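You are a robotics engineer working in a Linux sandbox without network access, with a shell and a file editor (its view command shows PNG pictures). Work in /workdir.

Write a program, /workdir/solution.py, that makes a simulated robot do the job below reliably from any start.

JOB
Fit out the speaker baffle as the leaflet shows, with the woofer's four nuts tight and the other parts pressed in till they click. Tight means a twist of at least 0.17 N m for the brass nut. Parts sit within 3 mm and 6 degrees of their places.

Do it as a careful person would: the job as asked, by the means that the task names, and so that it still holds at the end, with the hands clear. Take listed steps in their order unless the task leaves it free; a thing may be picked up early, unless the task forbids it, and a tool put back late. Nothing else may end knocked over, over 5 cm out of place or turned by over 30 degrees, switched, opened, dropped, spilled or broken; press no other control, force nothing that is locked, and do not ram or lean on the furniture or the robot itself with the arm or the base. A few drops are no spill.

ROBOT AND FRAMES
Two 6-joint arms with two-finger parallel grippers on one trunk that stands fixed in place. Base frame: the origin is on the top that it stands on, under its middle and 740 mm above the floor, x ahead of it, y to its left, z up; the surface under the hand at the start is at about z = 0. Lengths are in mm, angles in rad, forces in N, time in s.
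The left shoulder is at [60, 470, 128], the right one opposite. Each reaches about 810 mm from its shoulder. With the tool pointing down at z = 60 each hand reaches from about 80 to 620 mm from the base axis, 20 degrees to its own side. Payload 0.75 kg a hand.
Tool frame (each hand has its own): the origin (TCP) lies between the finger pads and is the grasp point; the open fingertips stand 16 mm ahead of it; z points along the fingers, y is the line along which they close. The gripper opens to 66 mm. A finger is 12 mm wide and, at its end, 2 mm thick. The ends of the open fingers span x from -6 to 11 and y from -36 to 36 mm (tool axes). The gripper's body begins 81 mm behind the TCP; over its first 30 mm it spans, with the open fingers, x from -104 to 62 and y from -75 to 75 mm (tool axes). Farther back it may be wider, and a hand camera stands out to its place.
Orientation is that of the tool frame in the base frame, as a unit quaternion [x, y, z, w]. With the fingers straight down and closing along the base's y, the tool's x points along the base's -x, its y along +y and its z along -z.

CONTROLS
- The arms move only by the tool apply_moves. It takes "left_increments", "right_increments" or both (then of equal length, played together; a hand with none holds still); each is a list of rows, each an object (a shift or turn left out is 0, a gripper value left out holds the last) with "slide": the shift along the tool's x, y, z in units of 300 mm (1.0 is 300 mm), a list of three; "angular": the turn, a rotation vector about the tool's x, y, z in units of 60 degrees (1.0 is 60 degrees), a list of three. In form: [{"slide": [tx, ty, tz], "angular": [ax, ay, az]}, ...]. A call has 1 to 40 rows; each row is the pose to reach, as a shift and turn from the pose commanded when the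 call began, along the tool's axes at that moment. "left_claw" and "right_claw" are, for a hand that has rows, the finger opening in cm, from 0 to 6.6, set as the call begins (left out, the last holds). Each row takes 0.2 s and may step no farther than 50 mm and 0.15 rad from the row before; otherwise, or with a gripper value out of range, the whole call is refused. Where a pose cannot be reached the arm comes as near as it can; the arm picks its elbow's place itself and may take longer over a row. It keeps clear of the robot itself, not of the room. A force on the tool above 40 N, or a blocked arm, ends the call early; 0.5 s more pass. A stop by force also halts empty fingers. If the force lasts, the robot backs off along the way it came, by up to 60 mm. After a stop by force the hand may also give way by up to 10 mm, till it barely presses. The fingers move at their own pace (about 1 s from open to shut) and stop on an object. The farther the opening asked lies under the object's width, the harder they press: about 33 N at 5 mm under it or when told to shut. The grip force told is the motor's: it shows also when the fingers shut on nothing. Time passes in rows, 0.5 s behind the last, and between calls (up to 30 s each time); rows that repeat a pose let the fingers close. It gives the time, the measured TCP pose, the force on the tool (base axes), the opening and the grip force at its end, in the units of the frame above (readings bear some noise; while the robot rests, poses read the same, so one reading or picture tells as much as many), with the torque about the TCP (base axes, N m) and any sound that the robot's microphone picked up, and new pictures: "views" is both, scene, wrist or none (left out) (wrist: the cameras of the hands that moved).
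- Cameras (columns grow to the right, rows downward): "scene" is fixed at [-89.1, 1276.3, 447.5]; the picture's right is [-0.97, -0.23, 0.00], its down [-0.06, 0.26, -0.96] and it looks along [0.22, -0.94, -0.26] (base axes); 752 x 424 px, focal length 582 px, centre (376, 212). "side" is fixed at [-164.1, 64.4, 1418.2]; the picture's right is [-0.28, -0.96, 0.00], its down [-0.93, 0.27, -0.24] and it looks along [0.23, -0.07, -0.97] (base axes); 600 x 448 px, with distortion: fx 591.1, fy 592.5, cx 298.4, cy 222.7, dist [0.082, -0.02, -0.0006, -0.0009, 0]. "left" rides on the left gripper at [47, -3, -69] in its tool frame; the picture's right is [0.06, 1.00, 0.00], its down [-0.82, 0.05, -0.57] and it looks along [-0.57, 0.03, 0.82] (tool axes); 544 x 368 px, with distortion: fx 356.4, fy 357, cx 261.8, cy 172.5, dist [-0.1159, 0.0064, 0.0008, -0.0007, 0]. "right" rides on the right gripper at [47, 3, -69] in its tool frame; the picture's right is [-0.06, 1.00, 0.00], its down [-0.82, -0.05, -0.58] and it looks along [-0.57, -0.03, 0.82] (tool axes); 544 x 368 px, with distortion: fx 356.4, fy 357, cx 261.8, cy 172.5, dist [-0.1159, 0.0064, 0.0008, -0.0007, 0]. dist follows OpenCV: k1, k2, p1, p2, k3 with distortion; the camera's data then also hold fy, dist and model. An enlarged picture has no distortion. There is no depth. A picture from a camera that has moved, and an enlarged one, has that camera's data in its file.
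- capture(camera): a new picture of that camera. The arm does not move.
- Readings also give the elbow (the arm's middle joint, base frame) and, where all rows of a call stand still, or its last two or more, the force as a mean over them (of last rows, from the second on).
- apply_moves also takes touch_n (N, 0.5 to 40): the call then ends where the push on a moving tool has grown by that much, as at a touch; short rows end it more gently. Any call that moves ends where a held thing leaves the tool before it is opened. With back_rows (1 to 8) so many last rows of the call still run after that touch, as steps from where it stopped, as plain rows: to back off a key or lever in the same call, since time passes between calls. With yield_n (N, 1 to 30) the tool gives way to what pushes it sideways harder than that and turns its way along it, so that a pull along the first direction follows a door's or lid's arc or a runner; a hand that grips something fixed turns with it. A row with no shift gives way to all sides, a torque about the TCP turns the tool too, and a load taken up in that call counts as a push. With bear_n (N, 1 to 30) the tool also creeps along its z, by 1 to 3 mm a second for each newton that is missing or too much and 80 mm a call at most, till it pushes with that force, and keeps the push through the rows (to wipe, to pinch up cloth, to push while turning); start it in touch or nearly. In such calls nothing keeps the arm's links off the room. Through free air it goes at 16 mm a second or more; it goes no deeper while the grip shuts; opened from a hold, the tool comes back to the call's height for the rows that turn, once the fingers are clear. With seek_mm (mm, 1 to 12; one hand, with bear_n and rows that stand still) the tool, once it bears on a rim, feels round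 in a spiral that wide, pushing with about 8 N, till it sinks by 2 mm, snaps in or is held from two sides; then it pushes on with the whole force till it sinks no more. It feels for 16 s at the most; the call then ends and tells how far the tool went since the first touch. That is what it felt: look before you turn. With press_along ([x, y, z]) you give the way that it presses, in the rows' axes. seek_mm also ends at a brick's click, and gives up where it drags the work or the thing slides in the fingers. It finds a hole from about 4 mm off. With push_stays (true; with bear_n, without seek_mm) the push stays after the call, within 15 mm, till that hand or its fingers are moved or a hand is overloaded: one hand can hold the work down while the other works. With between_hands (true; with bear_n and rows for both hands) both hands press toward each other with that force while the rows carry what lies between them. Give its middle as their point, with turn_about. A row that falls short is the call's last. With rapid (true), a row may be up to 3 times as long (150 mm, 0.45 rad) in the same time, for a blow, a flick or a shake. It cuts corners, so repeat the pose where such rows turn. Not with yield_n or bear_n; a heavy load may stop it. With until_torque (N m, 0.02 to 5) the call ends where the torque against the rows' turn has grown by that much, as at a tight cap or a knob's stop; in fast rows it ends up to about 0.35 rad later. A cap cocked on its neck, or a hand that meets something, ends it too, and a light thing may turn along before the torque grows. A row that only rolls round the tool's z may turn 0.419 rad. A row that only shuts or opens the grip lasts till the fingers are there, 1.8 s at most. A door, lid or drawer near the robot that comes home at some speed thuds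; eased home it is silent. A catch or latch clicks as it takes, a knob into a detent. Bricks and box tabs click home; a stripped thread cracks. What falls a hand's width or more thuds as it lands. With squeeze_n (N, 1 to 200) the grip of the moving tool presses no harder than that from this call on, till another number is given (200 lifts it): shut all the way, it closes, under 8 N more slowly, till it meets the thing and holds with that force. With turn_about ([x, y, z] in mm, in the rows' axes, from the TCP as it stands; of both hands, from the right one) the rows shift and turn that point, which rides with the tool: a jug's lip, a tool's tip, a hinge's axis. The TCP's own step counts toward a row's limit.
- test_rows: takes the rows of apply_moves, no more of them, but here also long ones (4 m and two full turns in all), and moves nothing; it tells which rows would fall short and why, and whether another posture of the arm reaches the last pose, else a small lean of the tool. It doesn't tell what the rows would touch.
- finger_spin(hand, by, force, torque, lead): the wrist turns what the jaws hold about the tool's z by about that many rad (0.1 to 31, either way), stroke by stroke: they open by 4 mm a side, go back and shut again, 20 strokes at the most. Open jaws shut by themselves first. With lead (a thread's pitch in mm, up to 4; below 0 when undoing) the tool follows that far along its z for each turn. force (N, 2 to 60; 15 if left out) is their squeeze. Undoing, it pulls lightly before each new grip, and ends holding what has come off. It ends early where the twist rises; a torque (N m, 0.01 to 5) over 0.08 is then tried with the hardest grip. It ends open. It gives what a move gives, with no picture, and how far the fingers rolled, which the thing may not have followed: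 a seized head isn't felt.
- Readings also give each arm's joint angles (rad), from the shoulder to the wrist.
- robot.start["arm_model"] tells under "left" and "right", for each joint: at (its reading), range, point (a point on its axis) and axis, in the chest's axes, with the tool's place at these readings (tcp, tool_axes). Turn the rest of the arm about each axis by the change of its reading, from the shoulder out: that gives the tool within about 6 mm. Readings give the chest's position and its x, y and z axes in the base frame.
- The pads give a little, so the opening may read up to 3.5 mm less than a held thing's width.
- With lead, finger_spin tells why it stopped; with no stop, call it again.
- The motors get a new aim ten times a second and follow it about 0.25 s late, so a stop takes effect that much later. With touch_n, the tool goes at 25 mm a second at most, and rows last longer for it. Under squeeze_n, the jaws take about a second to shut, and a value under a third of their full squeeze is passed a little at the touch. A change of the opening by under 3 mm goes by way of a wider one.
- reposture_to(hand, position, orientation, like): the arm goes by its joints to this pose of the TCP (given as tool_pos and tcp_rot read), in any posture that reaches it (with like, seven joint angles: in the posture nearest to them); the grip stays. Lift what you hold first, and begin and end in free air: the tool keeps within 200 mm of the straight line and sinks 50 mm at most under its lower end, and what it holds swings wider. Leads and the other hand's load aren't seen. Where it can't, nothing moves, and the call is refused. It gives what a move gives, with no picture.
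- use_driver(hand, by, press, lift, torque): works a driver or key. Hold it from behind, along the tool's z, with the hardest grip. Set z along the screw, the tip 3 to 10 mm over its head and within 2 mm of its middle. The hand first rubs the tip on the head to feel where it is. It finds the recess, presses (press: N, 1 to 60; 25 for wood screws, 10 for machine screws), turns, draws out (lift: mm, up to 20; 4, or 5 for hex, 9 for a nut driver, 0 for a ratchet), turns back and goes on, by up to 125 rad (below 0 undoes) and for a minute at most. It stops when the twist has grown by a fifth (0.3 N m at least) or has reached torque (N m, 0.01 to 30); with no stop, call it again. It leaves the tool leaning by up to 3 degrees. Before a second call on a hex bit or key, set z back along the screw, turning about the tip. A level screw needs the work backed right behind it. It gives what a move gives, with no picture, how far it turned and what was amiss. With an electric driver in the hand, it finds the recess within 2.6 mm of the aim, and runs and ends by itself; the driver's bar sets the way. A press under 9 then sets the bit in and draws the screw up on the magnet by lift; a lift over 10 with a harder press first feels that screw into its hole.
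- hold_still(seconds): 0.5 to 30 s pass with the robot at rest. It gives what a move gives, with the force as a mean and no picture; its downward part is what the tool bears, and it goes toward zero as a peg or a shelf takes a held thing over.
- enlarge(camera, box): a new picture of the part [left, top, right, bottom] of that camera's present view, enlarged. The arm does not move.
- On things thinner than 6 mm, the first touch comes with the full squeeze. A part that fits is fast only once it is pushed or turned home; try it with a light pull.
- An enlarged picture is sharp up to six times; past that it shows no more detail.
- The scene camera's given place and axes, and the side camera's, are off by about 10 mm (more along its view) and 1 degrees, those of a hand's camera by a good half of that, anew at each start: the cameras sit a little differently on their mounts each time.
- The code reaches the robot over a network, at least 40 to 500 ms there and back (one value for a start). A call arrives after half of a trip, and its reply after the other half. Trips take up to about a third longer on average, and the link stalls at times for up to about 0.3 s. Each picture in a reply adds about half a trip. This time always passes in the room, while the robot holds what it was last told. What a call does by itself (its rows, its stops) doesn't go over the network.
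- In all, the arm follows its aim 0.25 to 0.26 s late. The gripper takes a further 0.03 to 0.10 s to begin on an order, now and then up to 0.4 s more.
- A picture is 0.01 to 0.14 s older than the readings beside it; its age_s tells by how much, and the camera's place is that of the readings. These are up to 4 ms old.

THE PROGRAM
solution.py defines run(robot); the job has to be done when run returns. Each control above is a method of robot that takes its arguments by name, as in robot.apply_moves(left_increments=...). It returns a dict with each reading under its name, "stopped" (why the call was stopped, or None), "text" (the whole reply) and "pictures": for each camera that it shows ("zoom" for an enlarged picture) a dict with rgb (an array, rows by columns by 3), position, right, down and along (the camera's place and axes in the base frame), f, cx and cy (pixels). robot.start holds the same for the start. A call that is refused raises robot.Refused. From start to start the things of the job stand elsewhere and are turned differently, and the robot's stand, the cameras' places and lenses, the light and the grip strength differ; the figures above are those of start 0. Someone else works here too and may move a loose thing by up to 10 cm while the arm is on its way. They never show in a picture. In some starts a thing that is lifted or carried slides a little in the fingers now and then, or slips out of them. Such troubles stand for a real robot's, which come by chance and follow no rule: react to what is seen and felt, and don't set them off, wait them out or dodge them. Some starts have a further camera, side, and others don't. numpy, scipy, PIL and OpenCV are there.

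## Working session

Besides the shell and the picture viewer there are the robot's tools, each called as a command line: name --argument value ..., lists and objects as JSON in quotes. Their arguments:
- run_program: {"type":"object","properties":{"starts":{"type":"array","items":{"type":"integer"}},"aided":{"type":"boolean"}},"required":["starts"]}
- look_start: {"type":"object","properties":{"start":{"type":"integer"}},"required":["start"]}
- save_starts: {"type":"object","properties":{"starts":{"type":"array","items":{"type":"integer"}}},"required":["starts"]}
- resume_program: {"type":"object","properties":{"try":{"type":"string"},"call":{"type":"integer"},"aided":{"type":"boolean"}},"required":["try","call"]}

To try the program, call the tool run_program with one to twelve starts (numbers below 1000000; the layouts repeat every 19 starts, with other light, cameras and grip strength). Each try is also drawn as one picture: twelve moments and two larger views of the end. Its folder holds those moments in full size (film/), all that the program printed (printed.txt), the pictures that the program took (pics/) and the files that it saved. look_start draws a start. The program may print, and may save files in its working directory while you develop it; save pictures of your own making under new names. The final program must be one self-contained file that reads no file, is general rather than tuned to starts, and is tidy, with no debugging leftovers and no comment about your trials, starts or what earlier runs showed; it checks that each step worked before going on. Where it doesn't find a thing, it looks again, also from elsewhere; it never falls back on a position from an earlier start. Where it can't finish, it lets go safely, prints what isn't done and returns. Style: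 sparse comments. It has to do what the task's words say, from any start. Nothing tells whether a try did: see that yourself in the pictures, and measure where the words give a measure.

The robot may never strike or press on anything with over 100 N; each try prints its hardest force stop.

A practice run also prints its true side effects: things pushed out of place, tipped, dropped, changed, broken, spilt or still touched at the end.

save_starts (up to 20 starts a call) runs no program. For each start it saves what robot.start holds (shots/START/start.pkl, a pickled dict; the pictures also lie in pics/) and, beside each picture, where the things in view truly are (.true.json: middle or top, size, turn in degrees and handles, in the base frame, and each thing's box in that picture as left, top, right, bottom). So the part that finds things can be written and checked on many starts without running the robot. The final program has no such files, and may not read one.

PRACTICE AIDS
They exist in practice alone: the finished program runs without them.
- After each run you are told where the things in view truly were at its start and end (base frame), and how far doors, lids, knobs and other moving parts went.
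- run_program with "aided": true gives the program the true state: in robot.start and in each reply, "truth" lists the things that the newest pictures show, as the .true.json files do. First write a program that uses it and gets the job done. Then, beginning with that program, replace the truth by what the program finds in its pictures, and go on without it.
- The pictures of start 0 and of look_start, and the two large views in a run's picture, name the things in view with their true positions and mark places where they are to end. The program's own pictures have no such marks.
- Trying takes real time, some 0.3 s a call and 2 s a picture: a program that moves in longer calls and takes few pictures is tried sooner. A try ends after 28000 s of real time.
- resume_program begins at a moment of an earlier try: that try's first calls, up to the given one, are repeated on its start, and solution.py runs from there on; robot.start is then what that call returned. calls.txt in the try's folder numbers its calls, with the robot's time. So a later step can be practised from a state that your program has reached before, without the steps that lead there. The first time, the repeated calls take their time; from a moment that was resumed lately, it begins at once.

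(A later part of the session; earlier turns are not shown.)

```bash
cd /workdir; cat src/k_fit.py
```

```text
class Porter:
    """Picks parts up and sets them down."""

    def __init__(self, scout, planner):
        self.scout, self.planner, self.hands, self.bench = scout, planner, scout.hands, scout.bench
        self.way_back = None

    def inspect(self, part, arm, like):
        """Finds the part's exact pose from close by, and tells how clearly it shows."""
        for arm in [arm] + [other for other in self.hands.arms if other is not arm]:
            if tool := self.hands.outlook(arm, part, like):
                self.hands.go(arm, tool, claw=OPEN)
                fit = self.scout.recognise(arm.look(part.bounds(20)), part, 20)
                log('  truth', truth(part), now())
                if fit.share > {PORT: 0.42, RESISTOR: 0.55}.get(part.kind, 0.5) and fit.count > 80:
                    part.pose = untwisted(part.kind, fit.pose)
                    return fit.share
                break
        self.scout.find_again(part)
        raise Setback('the %s is not where it was' % part.kind.name)

    def prepare(self, part, slot):
        """A plan for the part, made after a look with the arm that is to take it."""
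        picks = self.planner.picks(part)
        plan, seen_by = self.planner.direct(part, slot, picks) or next(iter(picks), None), None
        for _ in range(2):
            arm = plan.arm if plan else min(self.hands.arms, key=lambda arm: norm(arm.linkage.shoulder - part.middle))
            if arm is not seen_by:
                share = self.inspect(part, arm, (part.pose @ plan.grasp).R if plan else None)
                plan, seen_by = self.planner.plan(part, slot), arm
        log(part.kind.name, plan.arm.side, 'final' if plan.final else 'relay', plan.cost, 'lean', 180 - plan.grasp.tilt / DEG, 'to', plan.goal.p, 'tilt', plan.goal.tilt / DEG, 't', now())
        return plan, share

    def pick(self, part, plan, share):
        arm, kind, tool = plan.arm, part.kind, part.pose @ plan.grasp
        back = -tool.axis * (((tool.p - part.pose @ kind.shape.points) @ tool.axis).max() + TIP + 10)
        self.planner.failed.append(tool)
        self.hands.go(arm, tool.shifted(back), claw=plan.width + 14)
        view = arm.look()
        poses = [part.pose] + slide([view], kind, [part.pose], part.middle, 7, max(0.6, kind.size / 40))
        others = self.bench.screens(part.middle, [part])
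        fit = max((view.fit(kind.alone, pose, (10, 7, 5), trust_of((2, 2, 1), (0.3, 0.3, 1.5)), others) for pose in poses), key=merit)
        log(' before grasp', fit.pose.minus(part.pose) * (1, 1, 1, 57, 57, 57), fit.share, fit.count, truth(part))
        draw(view, [(kind.alone, fit.pose, others)], 'pre' + kind.name)
        if fit.count > 20 and fit.share < max(0.3, 0.55 * share):
            raise Setback('the %s has moved' % kind.name)
        part.pose, tool = fit.pose, fit.pose @ plan.grasp
        arm.settle(tool.shifted(back), 2.5)
        arm.line(tool, 7)
        if arm.settle(tool, 1.5) > 4:
            raise Setback('the hand does not get down to the %s' % kind.name)
        arm.grip(0)
        log(' gripped', arm.opening, 'of', plan.width, tool.minus(arm.tool)[:3], felt(arm))
        if abs(arm.opening - plan.width + 1) > 4:
            arm.grip(plan.width + 4)
            raise Setback('the fingers missed the %s' % kind.name)
        self.planner.failed.pop()
        held = arm.tool.inv() @ part.pose
        closing = held.R @ plan.grasp.R[:, 1] if kind.period else unit(EY - held.axis * held.axis[1])
        R = swing(closing, EY) @ held.R
        arm.load, arm.held = part, Pose(R, held @ (UP * kind.height / 2) * (1, 0, 1) - R[:, 2] * kind.height / 2)
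        self.way_back = plan._replace(goal=part.pose)
        arm.line(arm.tool.shifted(UP * 18), 8, rest=0)

    def check_load(self, arm, view):
        """Sees how the part sits in the fingers."""
        kind, tool = arm.load.kind, arm.tool
        trust, pose = trust_of((2, 0.7, 2), (1, 3, 1), tool.R), tool @ arm.held
        fit = view.fit(kind.alone, pose, (14, 8, 5, 4), trust)
        if fit.share < 0.55:
            for x, z, turn in itertools.product((-5, 0, 5), (-4, 0, 4, 8), (-12, 0, 12)):
                slid = tool @ Pose(spin(EY * turn * DEG), (x, 0, z)) @ arm.held
                fit = max(fit, view.fit(kind.alone, slid, (14, 8, 5, 4), trust), key=lambda fit: fit.share * min(fit.count, 40))
        log(' in hand', (tool.inv() @ fit.pose).minus(arm.held) * (1, 1, 1, 57, 57, 57), (tool.inv() @ fit.pose).p, fit.share, fit.count, arm.opening)
        if fit.share > 0.35:
            arm.held = tool.inv() @ fit.pose
        arm.load.pose = tool @ arm.held

    def release(self, arm, opening):
        arm.push(0)
        arm.grip(opening)
        arm.load = None
        arm.line(arm.tool.shifted(UP * 15 - arm.tool.axis * 35), 12)

    def set_down(self, plan):
        arm, part = plan.arm, plan.arm.load
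        points = part.kind.shape.points

        def tool():
            righted = plan.goal @ arm.held.inv()
            return righted if self.bench.clearance(arm, righted, plan.width + 10, part) > 0 else plan.goal @ plan.grasp

        self.hands.go(arm, tool().shifted(UP * 22))
        self.check_load(arm, arm.look())
        lower = (tool() @ arm.held @ points)[:, 2].min() - (plan.goal @ points)[:, 2].min() + 1.5
        arm.line(tool().shifted(-UP * lower), 5, touching=True)
        part.pose = untwisted(part.kind, arm.tool @ arm.held)
        log(' set down', part.pose.p - plan.goal.p, felt(arm))
        self.release(arm, plan.width + 10)

    def recover(self):
        """Leaves the hands empty and raised."""
        for arm in list(self.hands.out):
            for _ in range(3):
                with contextlib.suppress(Setback):
                    self.put_back(arm)
            arm.load = None
            with contextlib.suppress(Setback):
                arm.push(0)
                arm.grip(arm.opening + 8)
                arm.line(arm.raised(arm.tool, 100), 12)

    def put_back(self, arm):
        if part := arm.load:
            arm.grip(0)
            if arm.opening > 5:
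                return self.set_down(self.way_back)
            x, y, _ = below = arm.tool @ arm.held @ (UP * part.kind.height / 2)
            part.pose = resting(part.kind, self.way_back.goal.R, x, y, self.bench.ground(below))
            arm.load, self.scout.dropped = None, True
            log(' DROPPED', part.kind.name, below)


class Fitter:
    """Puts parts into their slots and makes them fast."""

    # The fingers' opening and the point for pressing a part in with the fingertips, where that is not its top with shut fingers.
    BUTTONS = {PORT: (29.5, (0, 0, 66)), CROSSOVER: (0, (0, 4, PLATE)), LARGE_COIL: (16, (0, 0, 22)), SMALL_COIL: (12, (0, 0, 18))}

    def __init__(self, porter):
        self.porter, self.planner, self.hands, self.bench = porter, porter.planner, porter.hands, porter.bench
        self.least_share = 0.38

    @property
    def clicks(self):
        return sum(arm.clicks for arm in self.hands.arms)

    def sight(self, view, slot):
        """Updates the baffle's pose so that it is exact at the slot."""
        bench, carrier = self.bench, self.bench.carrier(slot)
        on_baffle = carrier.seat or Pose()
        point = carrier.pose @ slot.place.p
        others = bench.screens(point, [bench.baffle] + [part for part in bench.fitted if part.kind is not NUT])
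        spans, play = ((7, 5, 3), 0.4) if any(arm.load and arm.load.kind in BULKY for arm in self.hands.arms) else ((14, 8, 5, 4), 1)
        rough = view.fit(bench.assembly, bench.baffle.pose, spans, trust_of(vec(2.5, 2.5, 1) * play, vec(0.3, 0.3, 0.7) * play), others)
        if rough.count > 50 and rough.share < self.least_share:
            self.least_share *= 0.9
            log(' CARRIER LOST', rough.share, rough.count)
            draw(view, [(bench.assembly, rough.pose, others)], 'lost' + slot.kind.name)
            raise Astray('the baffle is not where it was')
        bench.move_baffle(rough.pose)
        others = bench.screens(point, [carrier])
        fit = view.fit(carrier.kind.alone, carrier.pose, (4, 3), trust_of((0.7, 0.7, 0.3), (0.1, 0.1, 0.3)), others)
        exact, level = fit.pose @ slot.place.p, flat(0, 0, 0, (fit.pose @ on_baffle.inv()).yaw)
        bench.move_baffle(level.shifted(exact - level @ on_baffle @ slot.place.p))
        log(' carrier', exact - point, 'yaw', level.yaw / DEG, 'z', bench.baffle.pose.p[2], rough.share, rough.count, fit.share, fit.count)
        draw(view, [(carrier.kind.alone, fit.pose, others)] + [(a.load.kind.alone, a.load.pose, ()) for a in self.hands.arms if a.load], 'hover' + slot.kind.name)

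    def preview(self, slot, plan):
        """Sights the slot with the empty hand, from where a bulky part will hide it."""
        tool = self.bench.carrier(slot).pose @ plan.goal @ plan.grasp
        self.hands.go(plan.arm, plan.arm.raised(tool.shifted(UP * (slot.travel + 30)), 85), claw=OPEN)
        self.sight(plan.arm.look(), slot)

    def insert(self, slot, plan):
        """Puts the held part into its slot and lets go of it."""
        arm, part, carrier = plan.arm, plan.arm.load, self.bench.carrier(slot)
        planned = (carrier.pose @ plan.goal @ plan.grasp).R

        def goal(height):
            place = carrier.pose @ plan.goal @ flat(0, 0, height, twist / part.kind.radius)
            if part.kind.period:
                return place @ arm.held.inv()
            R = swing(planned @ arm.held.axis, UP) @ planned
            return Pose(R, place.p - R @ arm.held.p)

        def offset():
            return (arm.tool @ arm.held).p - (carrier.pose @ plan.goal).p

        for twist, height in ((0, 30), (1.2, 15), (-1.2, 15)):
            self.hands.go(arm, goal(slot.travel + height))
            for lower in (6, 4):
                view = arm.look()
                self.porter.check_load(arm, view)
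                if lower == 4 or part.kind not in BULKY:
                    self.sight(view, slot)
                if self.bench.clearance(arm, goal(0), plan.width + 4, part) < -0.5:
                    raise Setback('the %s sits askew in the fingers' % part.kind.name)
                arm.line(goal(slot.travel + lower), 8)
            arm.settle(goal(slot.travel + 4), 0.8)
            log(' hover', offset(), goal(0).minus(arm.tool)[3:] * 57, felt(arm))
            if self.sink(arm, slot, goal, offset):
                part.seat = (carrier.seat or Pose()) @ plan.goal
                self.bench.move_baffle(self.bench.baffle.pose)
                with contextlib.suppress(Setback):
                    self.porter.release(arm, plan.width + 10)
                arm.load = None
                return
            arm.line(arm.tool.shifted(UP * (slot.travel + 6 - offset()[2])), 4)
        self.planner.failed.append(goal(0))
        raise Setback('the %s does not go in' % part.kind.name)

    def sink(self, arm, slot, goal, offset):
        """Lowers the part in short steps, feels for the hole where it stalls, and presses; tells whether it is in."""
        clicks, sought, low = self.clicks, False, min(2.5, slot.travel - 2.5)
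        with contextlib.suppress(Setback):
            while self.clicks <= clicks and (height := offset()[2]) > 1:
                arm.line(goal(max(height - 5, -0.5)), 2.5, touching=True)
                log('  lowered', offset(), felt(arm))
                if self.clicks <= clicks and offset()[2] > height - 1.2:
                    if sought or offset()[2] < low:
                        break
                    arm.feel_in()
                    log('  sought', offset(), felt(arm))
                    sought = True
                    self.bench.move_baffle(self.bench.baffle.pose.shifted(offset() * (1, 1, 0)))
        for force in (4,) if slot.kind in UNCLIPPED else (4, 7, 11, 16, 22):
            if self.clicks <= clicks and arm.opening > 5 and (force < 15 or offset()[2] < low):
                arm.push(force)
                log('  pushed', force, offset(), felt(arm))
        if arm.opening < 5:
            raise Setback('the %s has slipped out' % slot.kind.name)
        return self.clicks > clicks or offset()[2] < min(2.5, slot.travel - 5)

    def review(self, arm, slot, part):
        """Looks at a fitted part; tells how clearly it shows in its place, and how far over that it stands."""
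        view = arm.look()
        self.sight(view, slot)
        fit = view.fit(part.kind.alone, part.pose, (10, 7, 4), trust_of((0.5, 0.5, 3), 0.5), self.bench.screens(part.middle, [part]))
        log(' review', part.pose.inv() @ fit.pose.p, fit.share, fit.count, truth(part), truth(self.bench.baffle))
        draw(view, [(part.kind.alone, fit.pose, ())], 'review' + part.kind.name)
        return fit.share, fit.pose.p[2] - part.pose.p[2]

    def press(self, slot, part):
        """Presses on a fitted part with the fingertips till it clicks."""
        opening, point = self.BUTTONS.get(part.kind, (0, UP * part.kind.height))
        arm, tool = self.planner.touch(part, point, opening)
        on_part, clicks = part.pose.inv() @ tool, self.clicks
        self.hands.go(arm, tool.shifted(UP * 30), claw=30)
        self.review(arm, slot, part)
        tool = part.pose @ on_part
        arm.line(tool.shifted(UP * 5), 8, claw=opening, rest=3)
        arm.settle(tool.shifted(UP * 4), 0.8)
        arm.line(tool.shifted(-UP * 1.5), 2.5, touching=True)
        for force in (5, 9, 14, 20, 25):
            if self.clicks <= clicks:
                arm.push(force)
                log('  fingertips', force, arm.tool.p - tool.p, felt(arm))
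        arm.line(arm.tool.shifted(UP * 35), 8)

    def screw(self, slot, nut):
        """Runs a nut down its stud by strokes of the wrist, then tightens it."""
        play = 29
        arm, tool = self.planner.touch(nut, UP * 3.5, play)

        def grasp(off_axis=0.0):
            R = swing(arm.tool.axis, -UP) @ arm.tool.R
            return Pose(R, nut.pose @ (UP * 3.5) - R @ vec(off_axis, 0, TIP))

        rolls = [(self.bench.clearance(arm, tool @ flat(0, 0, 0, roll - arm.solve(tool)[5]), play + 6, nut) > 0, roll)
                 for roll in np.linspace(-2.8, 2.8, 29)]
        free = max(([roll for _, roll in run] for clear, run in itertools.groupby(rolls, lambda r: r[0]) if clear), key=len, default=[0])
        first, last = free[0], free[-1]
        if last - first < 1.5:
            self.planner.failed.append(tool)
            raise Setback('there is no room to turn the nut')
        self.hands.go(arm, tool.shifted(UP * 30), claw=play)
        self.review(arm, slot, nut)
        arm.line(grasp(), 7)
        log(' screw', arm.side, first, last, now())
        snug, stops, slips = False, 0, 0
        for stroke in range(round(110 / (last - first)) + 12):
            arm.roll(max(first, min(arm.q[5], last - 1.2) - 0.2) if snug else first, 0.41, 2, claw=play)
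            if snug:
                height = self.review(arm, slot, nut)[1]
            arm.settle(grasp(2.5 * snug), 1.2 if snug else 1.6, 1)
            start = arm.q[5]
            log('  stroke from', arm.tool.p - grasp().p, 'q5', start, felt(arm))
            if snug:
                stopped = arm.roll(start + 1.1, 0.05, 5, claw=0, until_torque=max(0.2, 0.28 - 0.02 * slips))
            else:
                if stroke % 9 == 0:
                    arm.grip(0)
                    arm.push(3)
                stopped = arm.roll(last, 0.41 if nut.turned < 30 else 0.2, 4, claw=0, until_torque=0.12)
            nut.turned += arm.q[5] - start
            log('  tighten' if snug else '  turn', nut.turned, arm.tool.p - grasp().p, 'q5', arm.q[5], felt(arm))
            if stroke % 9 == 0:
                arm.push(0)
            if arm.opening < 8:
                raise Setback('the nut is not between the fingers')
            stops = stops + 1 if 'torque' in stopped else 0
            slips += snug and not stops and nut.turned > 36
            snug = stops > 0
            if stops == 3:
                if nut.turned > 30 or height < -2.5:
                    return self.porter.release(arm, play)
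                arm.roll(first, 0.2, 0)
                nut.turned, snug, stops = 0.0, False, 0
        raise Setback('the nut does not come tight')
```

```bash
cd /workdir; cat src/l_job.py src/e_kinds.py
```

```text
class Job:
    """Works through the leaflet's steps."""

    def __init__(self, robot):
        arms = [Arm(robot, side) for side in ('left', 'right')]
        self.bench = Bench(arms)
        self.hands = Hands(arms, self.bench)
        self.scout = Scout(self.hands)
        self.porter = Porter(self.scout, Planner(self.bench, arms))
        self.fitter = Fitter(self.porter)
        self.placed, self.done, self.silent = [], 0, []
        self.heights = itertools.cycle([(300, 260), (400, 350), (340,)])

    def persist(self, tries, step, *args):
        for tries_left in range(tries - 1, -1, -1):
            try:
                return step(*args)
            except Setback as setback:
                log('SETBACK', setback, now(), last_text())
                self.porter.recover()
                if not tries_left:
                    raise
                if isinstance(setback, Astray):
                    self.scout.find_baffle_again()

    def place(self, slot):
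        """Takes a part to its slot, by way of other places if need be."""
        if not self.bench.loose(slot.kind):
            self.scout.find_rest(next(self.heights))
        target = self.bench.carrier(slot).pose @ slot.place.p
        part = min(self.bench.loose(slot.kind), key=lambda part: norm(part.middle - target), default=None)
        if not part:
            raise Setback('the %s was not found' % slot.kind.name)
        for _ in range(4):
            plan, share = self.porter.prepare(part, slot)
            if plan.final and part.kind in BULKY:
                self.fitter.preview(slot, plan)
            self.porter.pick(part, plan, share)
            if plan.final:
                return self.fit(slot, part, plan)
            self.porter.set_down(plan)
        raise Setback('the %s cannot be brought to its place' % slot.kind.name)

    def fit(self, slot, part, plan):
        clicks, share, height = self.fitter.clicks, 1, 0
        self.fitter.insert(slot, plan)
        with contextlib.suppress(Astray):
            share, height = self.fitter.review(plan.arm, slot, part)
        if self.fitter.clicks <= clicks and (share < 0.35 or height > 5):
            part.seat = None
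            raise Setback('the %s is not in its place' % slot.kind.name)
        return part

    def secure(self):
        """Presses the parts again, the latest first, while a click is missing or undone."""
        clipped = [(slot, part) for slot, part in self.placed[::-1] if slot.kind not in UNCLIPPED]
        for slot, part in clipped[:1] * 2 + [(slot, part) for slot, part in clipped[1:] if slot.carrier is CROSSOVER]:
            if self.fitter.clicks + len(self.silent) < len(clipped):
                with contextlib.suppress(Setback):
                    self.persist(2, self.fitter.press, slot, part)
        if self.fitter.clicks + len(self.silent) < len(clipped):
            self.silent.append(clipped[0][1].kind.name)

    def work(self):
        self.persist(3, self.scout.survey)
        if self.scout.missing():
            self.scout.find_rest(next(self.heights))
        log('surveyed', now(), 'missing', [kind.name for kind in self.scout.missing()], survey_report(self))
        for slot in STEPS:
            part = self.persist(10, self.place, slot)
            self.placed.append((slot, part))
            if slot.kind is NUT:
                self.persist(4, self.fitter.screw, slot, part)
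            self.secure()
            self.done += 1
            log('DONE', slot.kind.name, 'clicks', self.fitter.clicks, now())

    def stand_clear(self):
        for arm in list(self.hands.out):
            with contextlib.suppress(Setback):
                self.persist(2, self.hands.park, arm)


def run(robot):
    job = Job(robot)
    try:
        job.work()
    except Setback as setback:
        print('Stopped, because %s. Not done: %s.' % (setback, ', '.join(slot.kind.name for slot in STEPS[job.done:])))
    job.stand_clear()
    if job.silent:
        print('No click was heard from: %s.' % ', '.join(job.silent))
    elif job.done == len(STEPS):
        print('The baffle is fitted out.')


BOARD_TOP, PANEL, STUD, PLATE = 9.0, 24.0, 16.0, 11.0
CORNERS = [(-53, -53), (53, 53), (53, -53), (-53, 53)]
LETTERING = [
    [(-13.1, -2.7), (-13.1, 2.7)], [(-11.4, -1.5), (-11.4, 1.5)], [(-8.6, -1.5), (-8.6, 1.5)],
    [(-7.1, 2.7), (-5.7, -2.7), (-4.4, 2.5), (-3.1, -2.7), (-1.7, 2.7)],
    [(2.9, 2.7), (1.2, -1), (4.7, -1)], [(3.8, 0.7), (3.8, -2.7)],
    [(6.1, -2.7), (6.1, 2.5), (8.5, 2.5)], [(8, 0), (9.1, -2.7)], [(10.1, 2.5), (13.1, 2.5), (11.3, -2.7)]]
# Mixes of log red, green and blue in which a part stands out from the bench.
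BRASS, COPPER, BLUE, GREEN = (0.3, 0.7, -1), (1.6, -1.3, -0.3), (-1, 0, 1), (-1, 1.3, -0.3)
DARK, GREY, LIGHT = (-0.33, -0.33, -0.33), (-0.13, -0.13, -0.13), (0.9, 0.7, 0)


class Kind:
    """A sort of thing. Grips are (turn, width) of the jaws about its axis, tips is how high over its foot
    the fingertips stop, rests are the tilts at which it may lie, period is its turn of symmetry (None if round)."""

    def __init__(self, name, shape, grips=(), tips=0, tint=None, rests=(0,), period=None, rough=None):
        self.name, self.shape, self.tips, self.tint, self.rests, self.period = name, shape, tips, tint, rests, period
        self.grips = [(turn, grips) for turn in range(0, 360, 15)] if np.isscalar(grips) else grips
        self.height = max([rod[4] for rod in shape.rods] + [block[5] for block in shape.blocks])
        self.radius = np.hypot(*shape.points[:, :2].T).max()
        self.size = max(self.radius, self.height / 2)
        self.alone, self.rough = [(shape, Pose())], rough or shape


def lathe(*rods):
    shape = Shape()
    for rod in rods:
        shape.rod(*rod, pitch=1.5)
    return shape


def baffle_shape():
    shape = Shape().block((160, 95), 0, PANEL)
    for r, at in ((52, (-82, 0)), (17.2, (42, 60)), (21.7, (34, -12))):
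        shape.ring(r, PANEL, at, 2)
    for x, y in CORNERS:
        shape.rod(2.5, PANEL, PANEL + STUD, (x - 82, y), (), 1).ring(1.7, PANEL + STUD, (x - 82, y), 0.7)
    return shape


def woofer_shape():
    shape = Shape().block((62, 62), 0, 3, pitch=2).ring(52, 3, pitch=2)
    for at in CORNERS:
        shape.ring(3.3, 3, at, 1.5)
    shape.rod(27.3, 36, 53, pitch=2).rod(24.8, 53, 58, rims=(1,), pitch=2)
    shape.rods += [(0, 0, 46, 3, 10), (0, 0, 38, 10, 20), (0, 0, 29, 20, 35)]
    return shape


def crossover_shape():
    shape = Shape().block((27, 87), 0, PLATE, pitch=2)
    shape.rod(4.9, PLATE, 26, (0, 63.5), (1,), 1.5).rod(3.4, PLATE, 22, (0, 17.9), (1,), 1.5)
    for y, r in ((-19, 11.1), (-48, 8.2)):
        shape.rod(r + 3, PLATE, 18.1, (0, y), (1,), 2).ring(r, 18.1, (0, y), 2)
    return shape.block((23, 8.9), PLATE, 15.8, (0, -75.1), (1,), 2).frame((20.1, 6.2), 15.8, (0, -75.1), 2)


def coil_shape(r, height, bore):
    shape = lathe((r, 0, 2), (r - 1.2, 2, height - 2), (r, height - 2, height))
    return shape.ring(bore, height, pitch=1).ring(bore, 0, pitch=1)


def capacitor_shape(r, height):
    return lathe((r, 0, 9.2), (r, 9.2, height - 0.8)).ring(r - 2.1, height, pitch=1.5)


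def nut_shape():
    shape = Shape().rod(7.6, 0, 5.6, pitch=1).rod(10.85, 6.8, 16.2, rims=(0,), pitch=1).rod(10.33, 16.2, 17, rims=(1,), pitch=1)
    return shape.ring(2.85, 17, pitch=0.7).ring(3.88, 0, pitch=0.7)


def port_shape():
    return lathe((17, 0, 13.7), (20, 13.7, 16.7), (17, 16.7, 66)).ring(14.5, 66, pitch=1.5).ring(14.5, 0, pitch=1.5)


def tweeter_shape():
    return lathe((21.5, 0, 9.9), (26, 9.9, 12.8), (18.3, 12.8, 27.8), (16.9, 27.8, 31))


def resistor_shape():
    shape = Shape().block((20, 6), 0, 15, pitch=1.5)
    for stroke in LETTERING:
        for a, b in zip(stroke, stroke[1:]):
            side = np.cross(unit(vec(*b, 0) - vec(*a, 0)), UP) * 0.4
            shape.line(vec(*a, 15) + side, vec(*b, 15) + side, 2.5).line(vec(*a, 15) - side, vec(*b, 15) - side, 2.5)
    return shape


def leaflet_shape():
    shape = Shape().line((-210, 0, 0), (210, 0, 0), 5)
    shape.blocks.append((-210, 0, -60, 210, 150, 300))
    return shape.line((-210, 0, 0), (-210, 0, 100)).line((210, 0, 0), (210, 0, 100))


LEAFLET = Kind('leaflet', leaflet_shape())
BOARD = Kind('board', Shape().block((380, 125), 0, BOARD_TOP, pitch=6))
BAFFLE = Kind('baffle', baffle_shape())
WOOFER = Kind('woofer', woofer_shape(), 54.6, 37, DARK, (0,), math.pi / 2)
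NUT = Kind('brass nut', nut_shape(), 21.6, 5, BRASS, (0, 90, 180))
PORT = Kind('port tube', port_shape(), 34, 22, GREY, (0, 93, 180))
TWEETER = Kind('tweeter', tweeter_shape(), 36.6, 16, GREY, (0, 180))
CROSSOVER = Kind('crossover board', crossover_shape(), [(90, 54), (270, 54)], 3, GREEN, (0,), 2 * math.pi)
LARGE_COIL = Kind('large coil', coil_shape(21, 22, 5.1), 42, 4, COPPER, (0, 90))
SMALL_COIL = Kind('small coil', coil_shape(15, 18, 3.65), 30, 4, COPPER, (0, 90))
RESISTOR = Kind('resistor', resistor_shape(), [(0, 12), (180, 12), (90, 40), (270, 40)], 7, LIGHT,
                (0, 90, 180), math.pi, Shape().block((20, 6), 0, 15, pitch=1.5))
SMALL_CAPACITOR = Kind('small capacitor', capacitor_shape(8, 26), 16, 10, BRASS, (0, 90, 180))
LARGE_CAPACITOR = Kind('large capacitor', capacitor_shape(11, 34), 22, 11, BLUE, (0, 90, 180))

# What carries a part, its place on that, and how far above the place it meets its hole, post or stud.
Slot = namedtuple('Slot', 'kind carrier place travel')
STEPS = [
    Slot(WOOFER, BAFFLE, flat(-82, 0, PANEL), STUD),
    *[Slot(NUT, BAFFLE, flat(x - 82, y, PANEL + 7), STUD - 7) for x, y in CORNERS],
    Slot(PORT, BAFFLE, flat(42, 60, PANEL - 13.7), 13.7),
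    Slot(TWEETER, BAFFLE, flat(34, -12, PANEL - 9.9), 9.9),
    Slot(CROSSOVER, BAFFLE, flat(120, 0, PANEL), 9),
    Slot(LARGE_COIL, CROSSOVER, flat(0, 63.5, PLATE), 15),
    Slot(SMALL_COIL, CROSSOVER, flat(0, 17.9, PLATE), 11),
    Slot(RESISTOR, CROSSOVER, flat(0, -75.1, PLATE), 4.8),
    Slot(SMALL_CAPACITOR, CROSSOVER, flat(0, -48, PLATE), 7.1),
    Slot(LARGE_CAPACITOR, CROSSOVER, flat(0, -19, PLATE), 7.1),
]
UNCLIPPED, BULKY = (WOOFER, NUT), (WOOFER, CROSSOVER)


class Thing:
    """A part on the bench; seat is its pose on the baffle once it is fitted, turned is how far a nut is run down."""

    def __init__(self, kind, pose):
        self.kind, self.pose, self.seat, self.turned = kind, pose, None, 0.0

    @property
    def middle(self):
        return self.pose @ (UP * self.kind.height / 2)

    def bounds(self, margin):
        points = self.pose @ self.kind.shape.points
        return np.array(list(itertools.product(*zip(points.min(0) - margin, points.max(0) + margin))))
```

```bash
cd /workdir; cat src/f_arm.py
```

```text
TIP, OPEN = 15.7, 66.0
DOWN = np.diag([-1.0, 1.0, -1.0])
HOUSING = [(x, y, z) for x, z in ((-106, -95), (-118, -118), (-85, -105), (-60, -112), (-85, -140)) for y in (-24, 0, 24)]
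BODY = np.array(HOUSING + [(x, y, z) for x, z in ((50, -72), (62, -85), (50, -98)) for y in (-12, 12)]
                + [(x, y, z) for x in (-35, 0, 28) for y in (-75, -40, 0, 40, 75) for z in (-81, -105)], float)


class Setback(Exception):
    """A step went wrong and is to be tried anew."""


class Astray(Setback):
    """The baffle is not where it was."""


def aim(yaw, lean=0.0):
    """A tool orientation: a lean above zero lifts the camera's side."""
    return spin(UP * yaw) @ DOWN @ spin(EY * lean)


def finger_points(opening, side, depths, margin=0.0):
    return np.array([(x, side * y, TIP + margin - d) for d in depths
                     for x in (-1 - 0.37 * d - margin, 3, 8.8 + 0.2 * d + margin)
                     for y in (opening / 2 + 0.06 * d - margin, opening / 2 + 1.9 + 0.44 * d + margin)])


@functools.cache
def gripper_points(opening):
    depths = (0, 4, 9, 15, 22, 30, 40, 52, 65)
    return np.vstack([finger_points(opening, -1, depths), finger_points(opening, 1, depths), BODY])


def finger_shape(opening):
    shape = Shape()
    for side in (-1, 1):
        y = opening / 2 - 0.1
        near, far, outer = vec(8.8, y, TIP), vec(-1, y, TIP), vec(8.8, y + 1.9, TIP)
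        for a, b in ((near, far), (far, far + vec(-13, 3.5, -35)), (outer, outer + vec(4.4, 9.7, -22))):
            shape.line((a + (b - a) * 0.1) * (1, side, 1), (a + (b - a) * 0.9) * (1, side, 1), 1.2)
    return shape


class Arm:
    """Moves one arm by its true, calibrated tool pose."""

    SLACK = vec(3.2, 14, 8, 2.2, 4.5, 3.2) * 1e-3
    STIFFNESS = vec(100, 130, 150, 30, 40, 10) * 1e3
    # Errors: base shift (3), joint offsets (6), sag of elbow and wrist, camera shift (3) and turn (3).
    TYPICAL = np.r_[np.zeros(9), 0.1 * DEG, 0.15 * DEG, np.zeros(6)]
    SPREAD = np.r_[1, 1, 1.5, vec(1, 0.5, 0.6, 2, 2, 2.5, 0.08, 0.25) * DEG, 5, 5, 6, np.full(3, 0.4 * DEG)]

    def __init__(self, robot, side):
        self.robot, self.side = robot, side
        self.linkage = Linkage(robot.start['arm_model'][side], vec(*robot.start['chest position']))
        self.errors, self.prior, self.trust = self.TYPICAL.copy(), self.TYPICAL.copy(), np.diag(self.SPREAD ** -2)
        self.lag, self.load, self.held, self.clicks = np.zeros(6), None, None, 0
        self.read(robot.start)
        self.lens = picture = robot.start['pictures'][side]
        axes = Rotation.from_matrix(np.column_stack([picture['right'], picture['down'], picture['along']]))
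        self.mount = self.linkage.forward(self.q).inv() @ Pose(axes.as_matrix(), picture['position'])

    def read(self, reply):
        self.q = np.array(reply[self.side + '_joint angles'])[Linkage.JOINTS] * self.linkage.signs
        finer = self.linkage.inverse(Pose(self.linkage.forward(self.q).R, reply[self.side + '_tool_pos']))
        if finer is not None and np.abs(finer - self.q).max() < 0.01:
            self.q = finer
        self.opening = reply[self.side + '_grip_width']

    def bend(self, q, errors):
        elbow, wrist, axes, tool = self.linkage.links(q)
        hand = (wrist + tool.p) / 2
        moments = [np.cross(0.4 * (wrist - elbow) + hand - elbow, -UP), np.cross(hand - wrist, -UP)]
        torques = 9.81e-3 * vec(0, 0, moments[0] @ axes[2], moments[1] @ axes[3], moments[1] @ axes[4], 0)
        return errors[3:9] + torques * errors[[9, 9, 9, 10, 10, 10]]

    def tool_at(self, q, errors=None):
        errors = self.errors if errors is None else errors
        return self.linkage.forward(q + self.bend(q, errors)).shifted(errors[:3])

    def camera_at(self, q, errors=None):
        errors = self.errors if errors is None else errors
        return self.tool_at(q, errors) @ self.mount.nudged(errors[11:])

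    @property
    def tool(self):
        return self.tool_at(self.q)

    @property
    def eye(self):
        return self.mount.nudged(self.errors[11:])

    def solve(self, tool, margin=0.0):
        q = self.linkage.inverse(tool.shifted(-self.errors[:3]), margin)
        return None if q is None else q - self.bend(q, self.errors)

    def reaches(self, tool):
        """Whether the arm gets there with some play left, and clear of itself."""
        tool = tool.shifted(-self.errors[:3])
        q = self.linkage.inverse(tool, 0.1)
        if q is None or q[4] < 0.25 or q[2] - self.linkage.crank < 0.25 or abs(q[3]) > 1.5:
            return False
        elbow, wrist, _, _ = self.linkage.links(q)
        points = tool @ BODY
        for a, b in ((self.linkage.shoulder, elbow), (elbow, wrist)):
            nearest = a + np.outer(np.clip((points - a) @ (b - a) / norm(b - a) ** 2, 0, 1), b - a)
            if np.linalg.norm(points - nearest, axis=1).min() < 55:
                return False
        return True

    def call(self, control, **args):
        try:
            reply = getattr(self.robot, control)(**args)
        except self.robot.Refused as refusal:
            log('REFUSED', refusal)
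            raise Setback(str(refusal)) from None
        heard = reply.get('heard') or ''
        self.clicks += heard.count('snap') - heard.count('pop')
        return reply

    def rows(self, poses, claw=None, turn=0.145, **args):
        """Moves through poses given from the commanded one, in steps that the robot takes."""
        rows = []
        for a, b in zip([Pose()] + poses, poses):
            step = b.minus(a)
            n = math.ceil(max(norm(step[:3]) / 48, norm(step[3:]) / turn, 1))
            rows += [a.nudged(step * i / n) for i in range(1, n + 1)]
        args[self.side + '_increments'] = [{'slide': (row.p / 300).tolist(), 'angular': (rotvec_of(row.R) / (60 * DEG)).tolist()}
                                           for row in rows]
        if claw is not None:
            args[self.side + '_claw'] = min(claw, OPEN) / 10
        reply = self.call('apply_moves', **args)
        self.read(reply)
        return reply

    def command(self, aims, **args):
        """Sends joint aims; lag is how far the last one lies beyond the readings."""
        back = self.linkage.forward(self.q + self.lag).inv()
        reply = self.rows([back @ self.linkage.forward(q) for q in aims], **args)
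        self.lag = aims[-1] - self.q
        if reply['stopped'] or 'out of reach' in reply['text'] or 'bear_n' in args:
            self.lag = np.zeros(6)
        return reply

    def play(self, path, rest=0, touching=False, **args):
        """Runs through joint readings, leading each joint by its dead band."""
        start, q, lag, aims = self.q, self.q, np.clip(self.lag, -self.SLACK, self.SLACK), []
        for goal in path:
            moves = np.abs(goal - q) > 0.0008
            lag, q = np.where(moves, np.sign(goal - q) * self.SLACK, lag), np.where(moves, goal, q)
            aims.append(q + lag)
        reply = self.command(aims + aims[-1:] * rest, **args)
        if reply['stopped']:
            raise Setback('the %s hand was stopped' % self.side)
        if 'out of reach' in reply['text']:
            if norm(self.tool.p - self.tool_at(q).p) > 4:
                raise Setback('the %s hand fell short' % self.side)
        elif not touching:
            self.lag = np.where(np.abs(self.q - start) > 0.0025, lag, np.clip(self.lag, -self.SLACK, self.SLACK))

    def joints(self, tool):
        q = self.solve(tool)
        if q is None:
            raise Setback('the %s hand cannot reach there' % self.side)
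        return q

    def route(self, start, goal, stride):
        """Joint readings along a straight line."""
        step = goal.minus(start)
        n = math.ceil(max(norm(step[:3]) / stride, norm(step[3:]) / 0.1, 1))
        return [self.joints(start.nudged(step * i / n)) for i in range(1, n + 1)]

    def follow(self, path, rest=1, **args):
        steps = []
        for a, b in zip([self.q] + path, path):
            step = self.linkage.forward(b).minus(self.linkage.forward(a))
            n = math.ceil(max(norm(step[:3]) / 40, norm(step[3:]) / 0.125, 1))
            steps += [a + (b - a) * i / n for i in range(1, n + 1)]
        for i in range(0, len(steps), 32):
            self.play(steps[i:i + 32], rest if i + 32 >= len(steps) else 0, **args)

    def line(self, goal, stride=20, **args):
        self.follow(self.route(self.tool, goal, stride), **args)

    def settle(self, goal, within=1.2, upright=0.5):
        """Corrects the pose till it is near the goal, and tells how near."""
        for tries_left in range(4, -1, -1):
            miss = goal.minus(self.tool)
            gap = norm(miss[:3] * (1, 1, upright))
            if not tries_left or (gap < within and norm(miss[3:]) < 0.012):
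                return gap
            self.line(goal, 8)

    def bulk(self):
        """Points of the gripper and its load, in the tool's frame."""
        points = gripper_points(OPEN)
        return np.vstack([points, self.held @ self.load.kind.shape.points[::3]]) if self.load else points

    def lowest(self, tool):
        return (tool @ self.bulk())[:, 2].min()

    def raised(self, tool, level):
        """The pose lifted to clear that level, and drawn in as far as the reach asks."""
        tool = tool.shifted(UP * max(0, level - self.lowest(tool)))
        inward = unit((self.linkage.shoulder - tool.p) * (1, 1, 0))
        for pull in range(0, 120, 5):
            q = self.solve(tool.shifted(inward * pull))
            if q is not None and q[2] - self.linkage.crank > 0.15:
                return tool.shifted(inward * pull)
        return tool

    def crossing(self, goal, level, bow):
        """Joint readings on the way up to that level, across in a bow, and down to the goal."""
        start = self.tool
        a, b = self.raised(start, level), self.raised(goal, level)
        qa, qb = self.joints(a), self.joints(b)

        def way(n):
            return [self.tool_at(qa + (qb - qa) * s).shifted(EX * bow * math.sin(math.pi * s)) for s in np.linspace(0, 1, n + 1)]

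        n = math.ceil(10 * max(max(norm(v.p - u.p) / 38, norm(v.minus(u)[3:]) / 0.12, 0.1) for u, v in itertools.pairwise(way(10))))
        return (self.route(start, a, 25) if a.p[2] > start.p[2] + 1 else [],
                [self.joints(self.raised(tool, level)) for tool in way(n)[1:]],
                self.route(b, goal, 22) if b.p[2] > goal.p[2] + 1 else [])

    def roll(self, to, stride, wait, **args):
        """Turns the last joint alone; tells whether the call was stopped."""
        start = self.q + self.lag
        by = to - start[5]
        n = math.ceil(abs(by) / stride)
        reply = self.rows([Pose()] * wait + [Pose(spin(UP * by * i / n)) for i in range(1, n + 1)], turn=0.415, **args)
        self.lag = np.zeros(6) if reply['stopped'] else np.r_[start[:5], to] - self.q
        return reply['stopped'] or ''

    def push(self, force, **args):
        """Strains the joints so that the tool bears straight down with about that force."""
        elbow, wrist, axes, tool = self.linkage.links(self.q + self.bend(self.q, self.errors))
        pivots = np.array([self.linkage.shoulder] * 2 + [elbow] + [wrist] * 3)
        strain = (np.cross(tool.p - pivots, -UP * force) * axes).sum(1) / self.STIFFNESS
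        return self.command([self.q + strain + np.clip(strain * 2, -self.SLACK, self.SLACK)] * (3 if force else 1), **args)

    def feel_in(self):
        down = -UP @ self.linkage.forward(self.q).R
        self.command([self.q + self.lag] * 5, bear_n=9, seek_mm=4, press_along=down.tolist())

    def grip(self, opening):
        self.command([self.q + self.lag], claw=opening)

    def view(self, picture, q=None, opening=None):
        q = self.q if q is None else q
        view = View(picture, self.camera_at(q))
        for side in (-1, 1):
            view.cover(self.tool_at(q) @ finger_points(opening or self.opening, side, np.arange(0, 65, 8), 0.8))
        trace(self, view, q)
        return view

    def picture(self):
        return self.call('capture', camera=self.side)['pictures'][self.side]

    def look(self, points=None):
        """A new picture, enlarged to the given points."""
        if points is not None:
            whole = View(self.lens, self.camera_at(self.q))
            pixels = np.clip(whole.pixels(points), 0, whole.size)
            size = whole.size * np.clip((np.ptp(pixels, axis=0) / whole.size).max(), 0.2, 1)
            if size[0] < 0.7 * whole.size[0]:
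                corner = np.clip((pixels.min(0) + pixels.max(0) - size) / 2, 0, whole.size - size)
                reply = self.call('enlarge', camera=self.side, box=np.r_[corner, corner + size].round().astype(int).tolist())
                return self.view(reply['pictures']['zoom'])
        return self.view(self.picture())

    def viewpoint(self, point, R, distance, rise=6 * DEG):
        """The tool pose from which the camera sees the point a little above the fingers."""
        return Pose(R, point - R @ (self.eye @ (vec(0, -math.sin(rise), math.cos(rise)) * distance)))

    def find_fingers(self, pictures):
        """Tells from the open fingers' outline how the camera sits."""
        view = View(dict(self.lens, rgb=np.mean([p['rgb'] for p in pictures], axis=0)), self.mount)
        shape = finger_shape(OPEN)
        shade = cv2.GaussianBlur(np.log(view.rgb.max(2).astype(np.float32) + 8), (0, 0), 2)
        shifts = np.array(list(itertools.product(np.arange(-15, 16, 1.5), np.arange(-12, 13, 1.5), np.arange(-18, 19, 2))))
        pixels = view.pixels(shape.points)
        across = (view.pixels(shape.points + shape.tangents) - pixels)[:, ::-1] * (1, -1)
        middles = view.pixels(vec(3, 36, TIP - 10) * np.c_[np.ones(len(pixels)), np.sign(shape.points[:, 1]), np.ones(len(pixels))])
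        across *= 4 * np.sign(((pixels - middles) * across).sum(1, keepdims=True)) / np.linalg.norm(across, axis=1, keepdims=True)
        pixels = view.pixels(shape.points + shifts[:, None])
        contrast = np.clip(view.sample(shade, pixels + across) - view.sample(shade, pixels - across), -1, 0.7).mean(1)
        trust = trust_of(self.SPREAD[11:14], self.SPREAD[14:] / DEG)
        fit = view.fit([(shape, Pose())], Pose(p=shifts[contrast.argmax()]), (8, 5, 3, 3), trust, prior=Pose())
        lever = np.eye(6)
        lever[:3, 3:] = np.cross(self.mount.p, np.eye(3)).T
        self.prior[11:] = self.errors[11:] = (fit.pose.inv() @ self.mount).minus(self.mount)
        self.trust[11:, 11:] = trust + lever.T @ np.linalg.inv(np.linalg.inv(fit.info + trust) + np.linalg.inv(trust_of(0.4, 0.3))) @ lever


Sight = namedtuple('Sight', 'arm q seen weight')


def sight_of(arm, q, view, fit):
    """A measure of the baffle's pose relative to the camera, for the calibration."""
    spread = np.linalg.inv(fit.info + trust_of(50, 20)) * 2 + np.linalg.inv(trust_of(0.5, 0.1))
    return Sight(arm, q, view.pose.inv() @ fit.pose, np.linalg.cholesky(np.linalg.inv(spread)).T)


def calibrate(arms, sights, guess):
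    """Finds the arms' errors from sights of the resting baffle; gives its pose."""
    roots = [np.linalg.cholesky(arm.trust).T for arm in arms]

    def misfit(x):
        errors = dict(zip(arms, x[3:].reshape(len(arms), -1)))
        place = flat(x[0], x[1], BOARD_TOP, x[2])
        return np.concatenate([root @ (errors[arm] - arm.prior) for arm, root in zip(arms, roots)]
                              + [s.weight @ (s.arm.camera_at(s.q, errors[s.arm]) @ s.seen).minus(place) for s in sights])

    x = np.concatenate([guess.p[:2], [guess.yaw]] + [arm.errors for arm in arms])
    scale = np.concatenate([[5, 5, 0.02]] + [Arm.SPREAD] * len(arms))
    for loss in ('linear', 'soft_l1'):
        x = optimize.least_squares(misfit, x, x_scale=scale, loss=loss, f_scale=2, max_nfev=12).x
    log('misfit', np.abs(misfit(x)).mean(), np.abs(misfit(x)).max())
    if np.abs(misfit(x)).mean() > 3:
        raise Setback('the sights of the baffle disagree')
    for arm, errors in zip(arms, x[3:].reshape(len(arms), -1)):
        arm.errors = errors
    return flat(x[0], x[1], BOARD_TOP, x[2])
```

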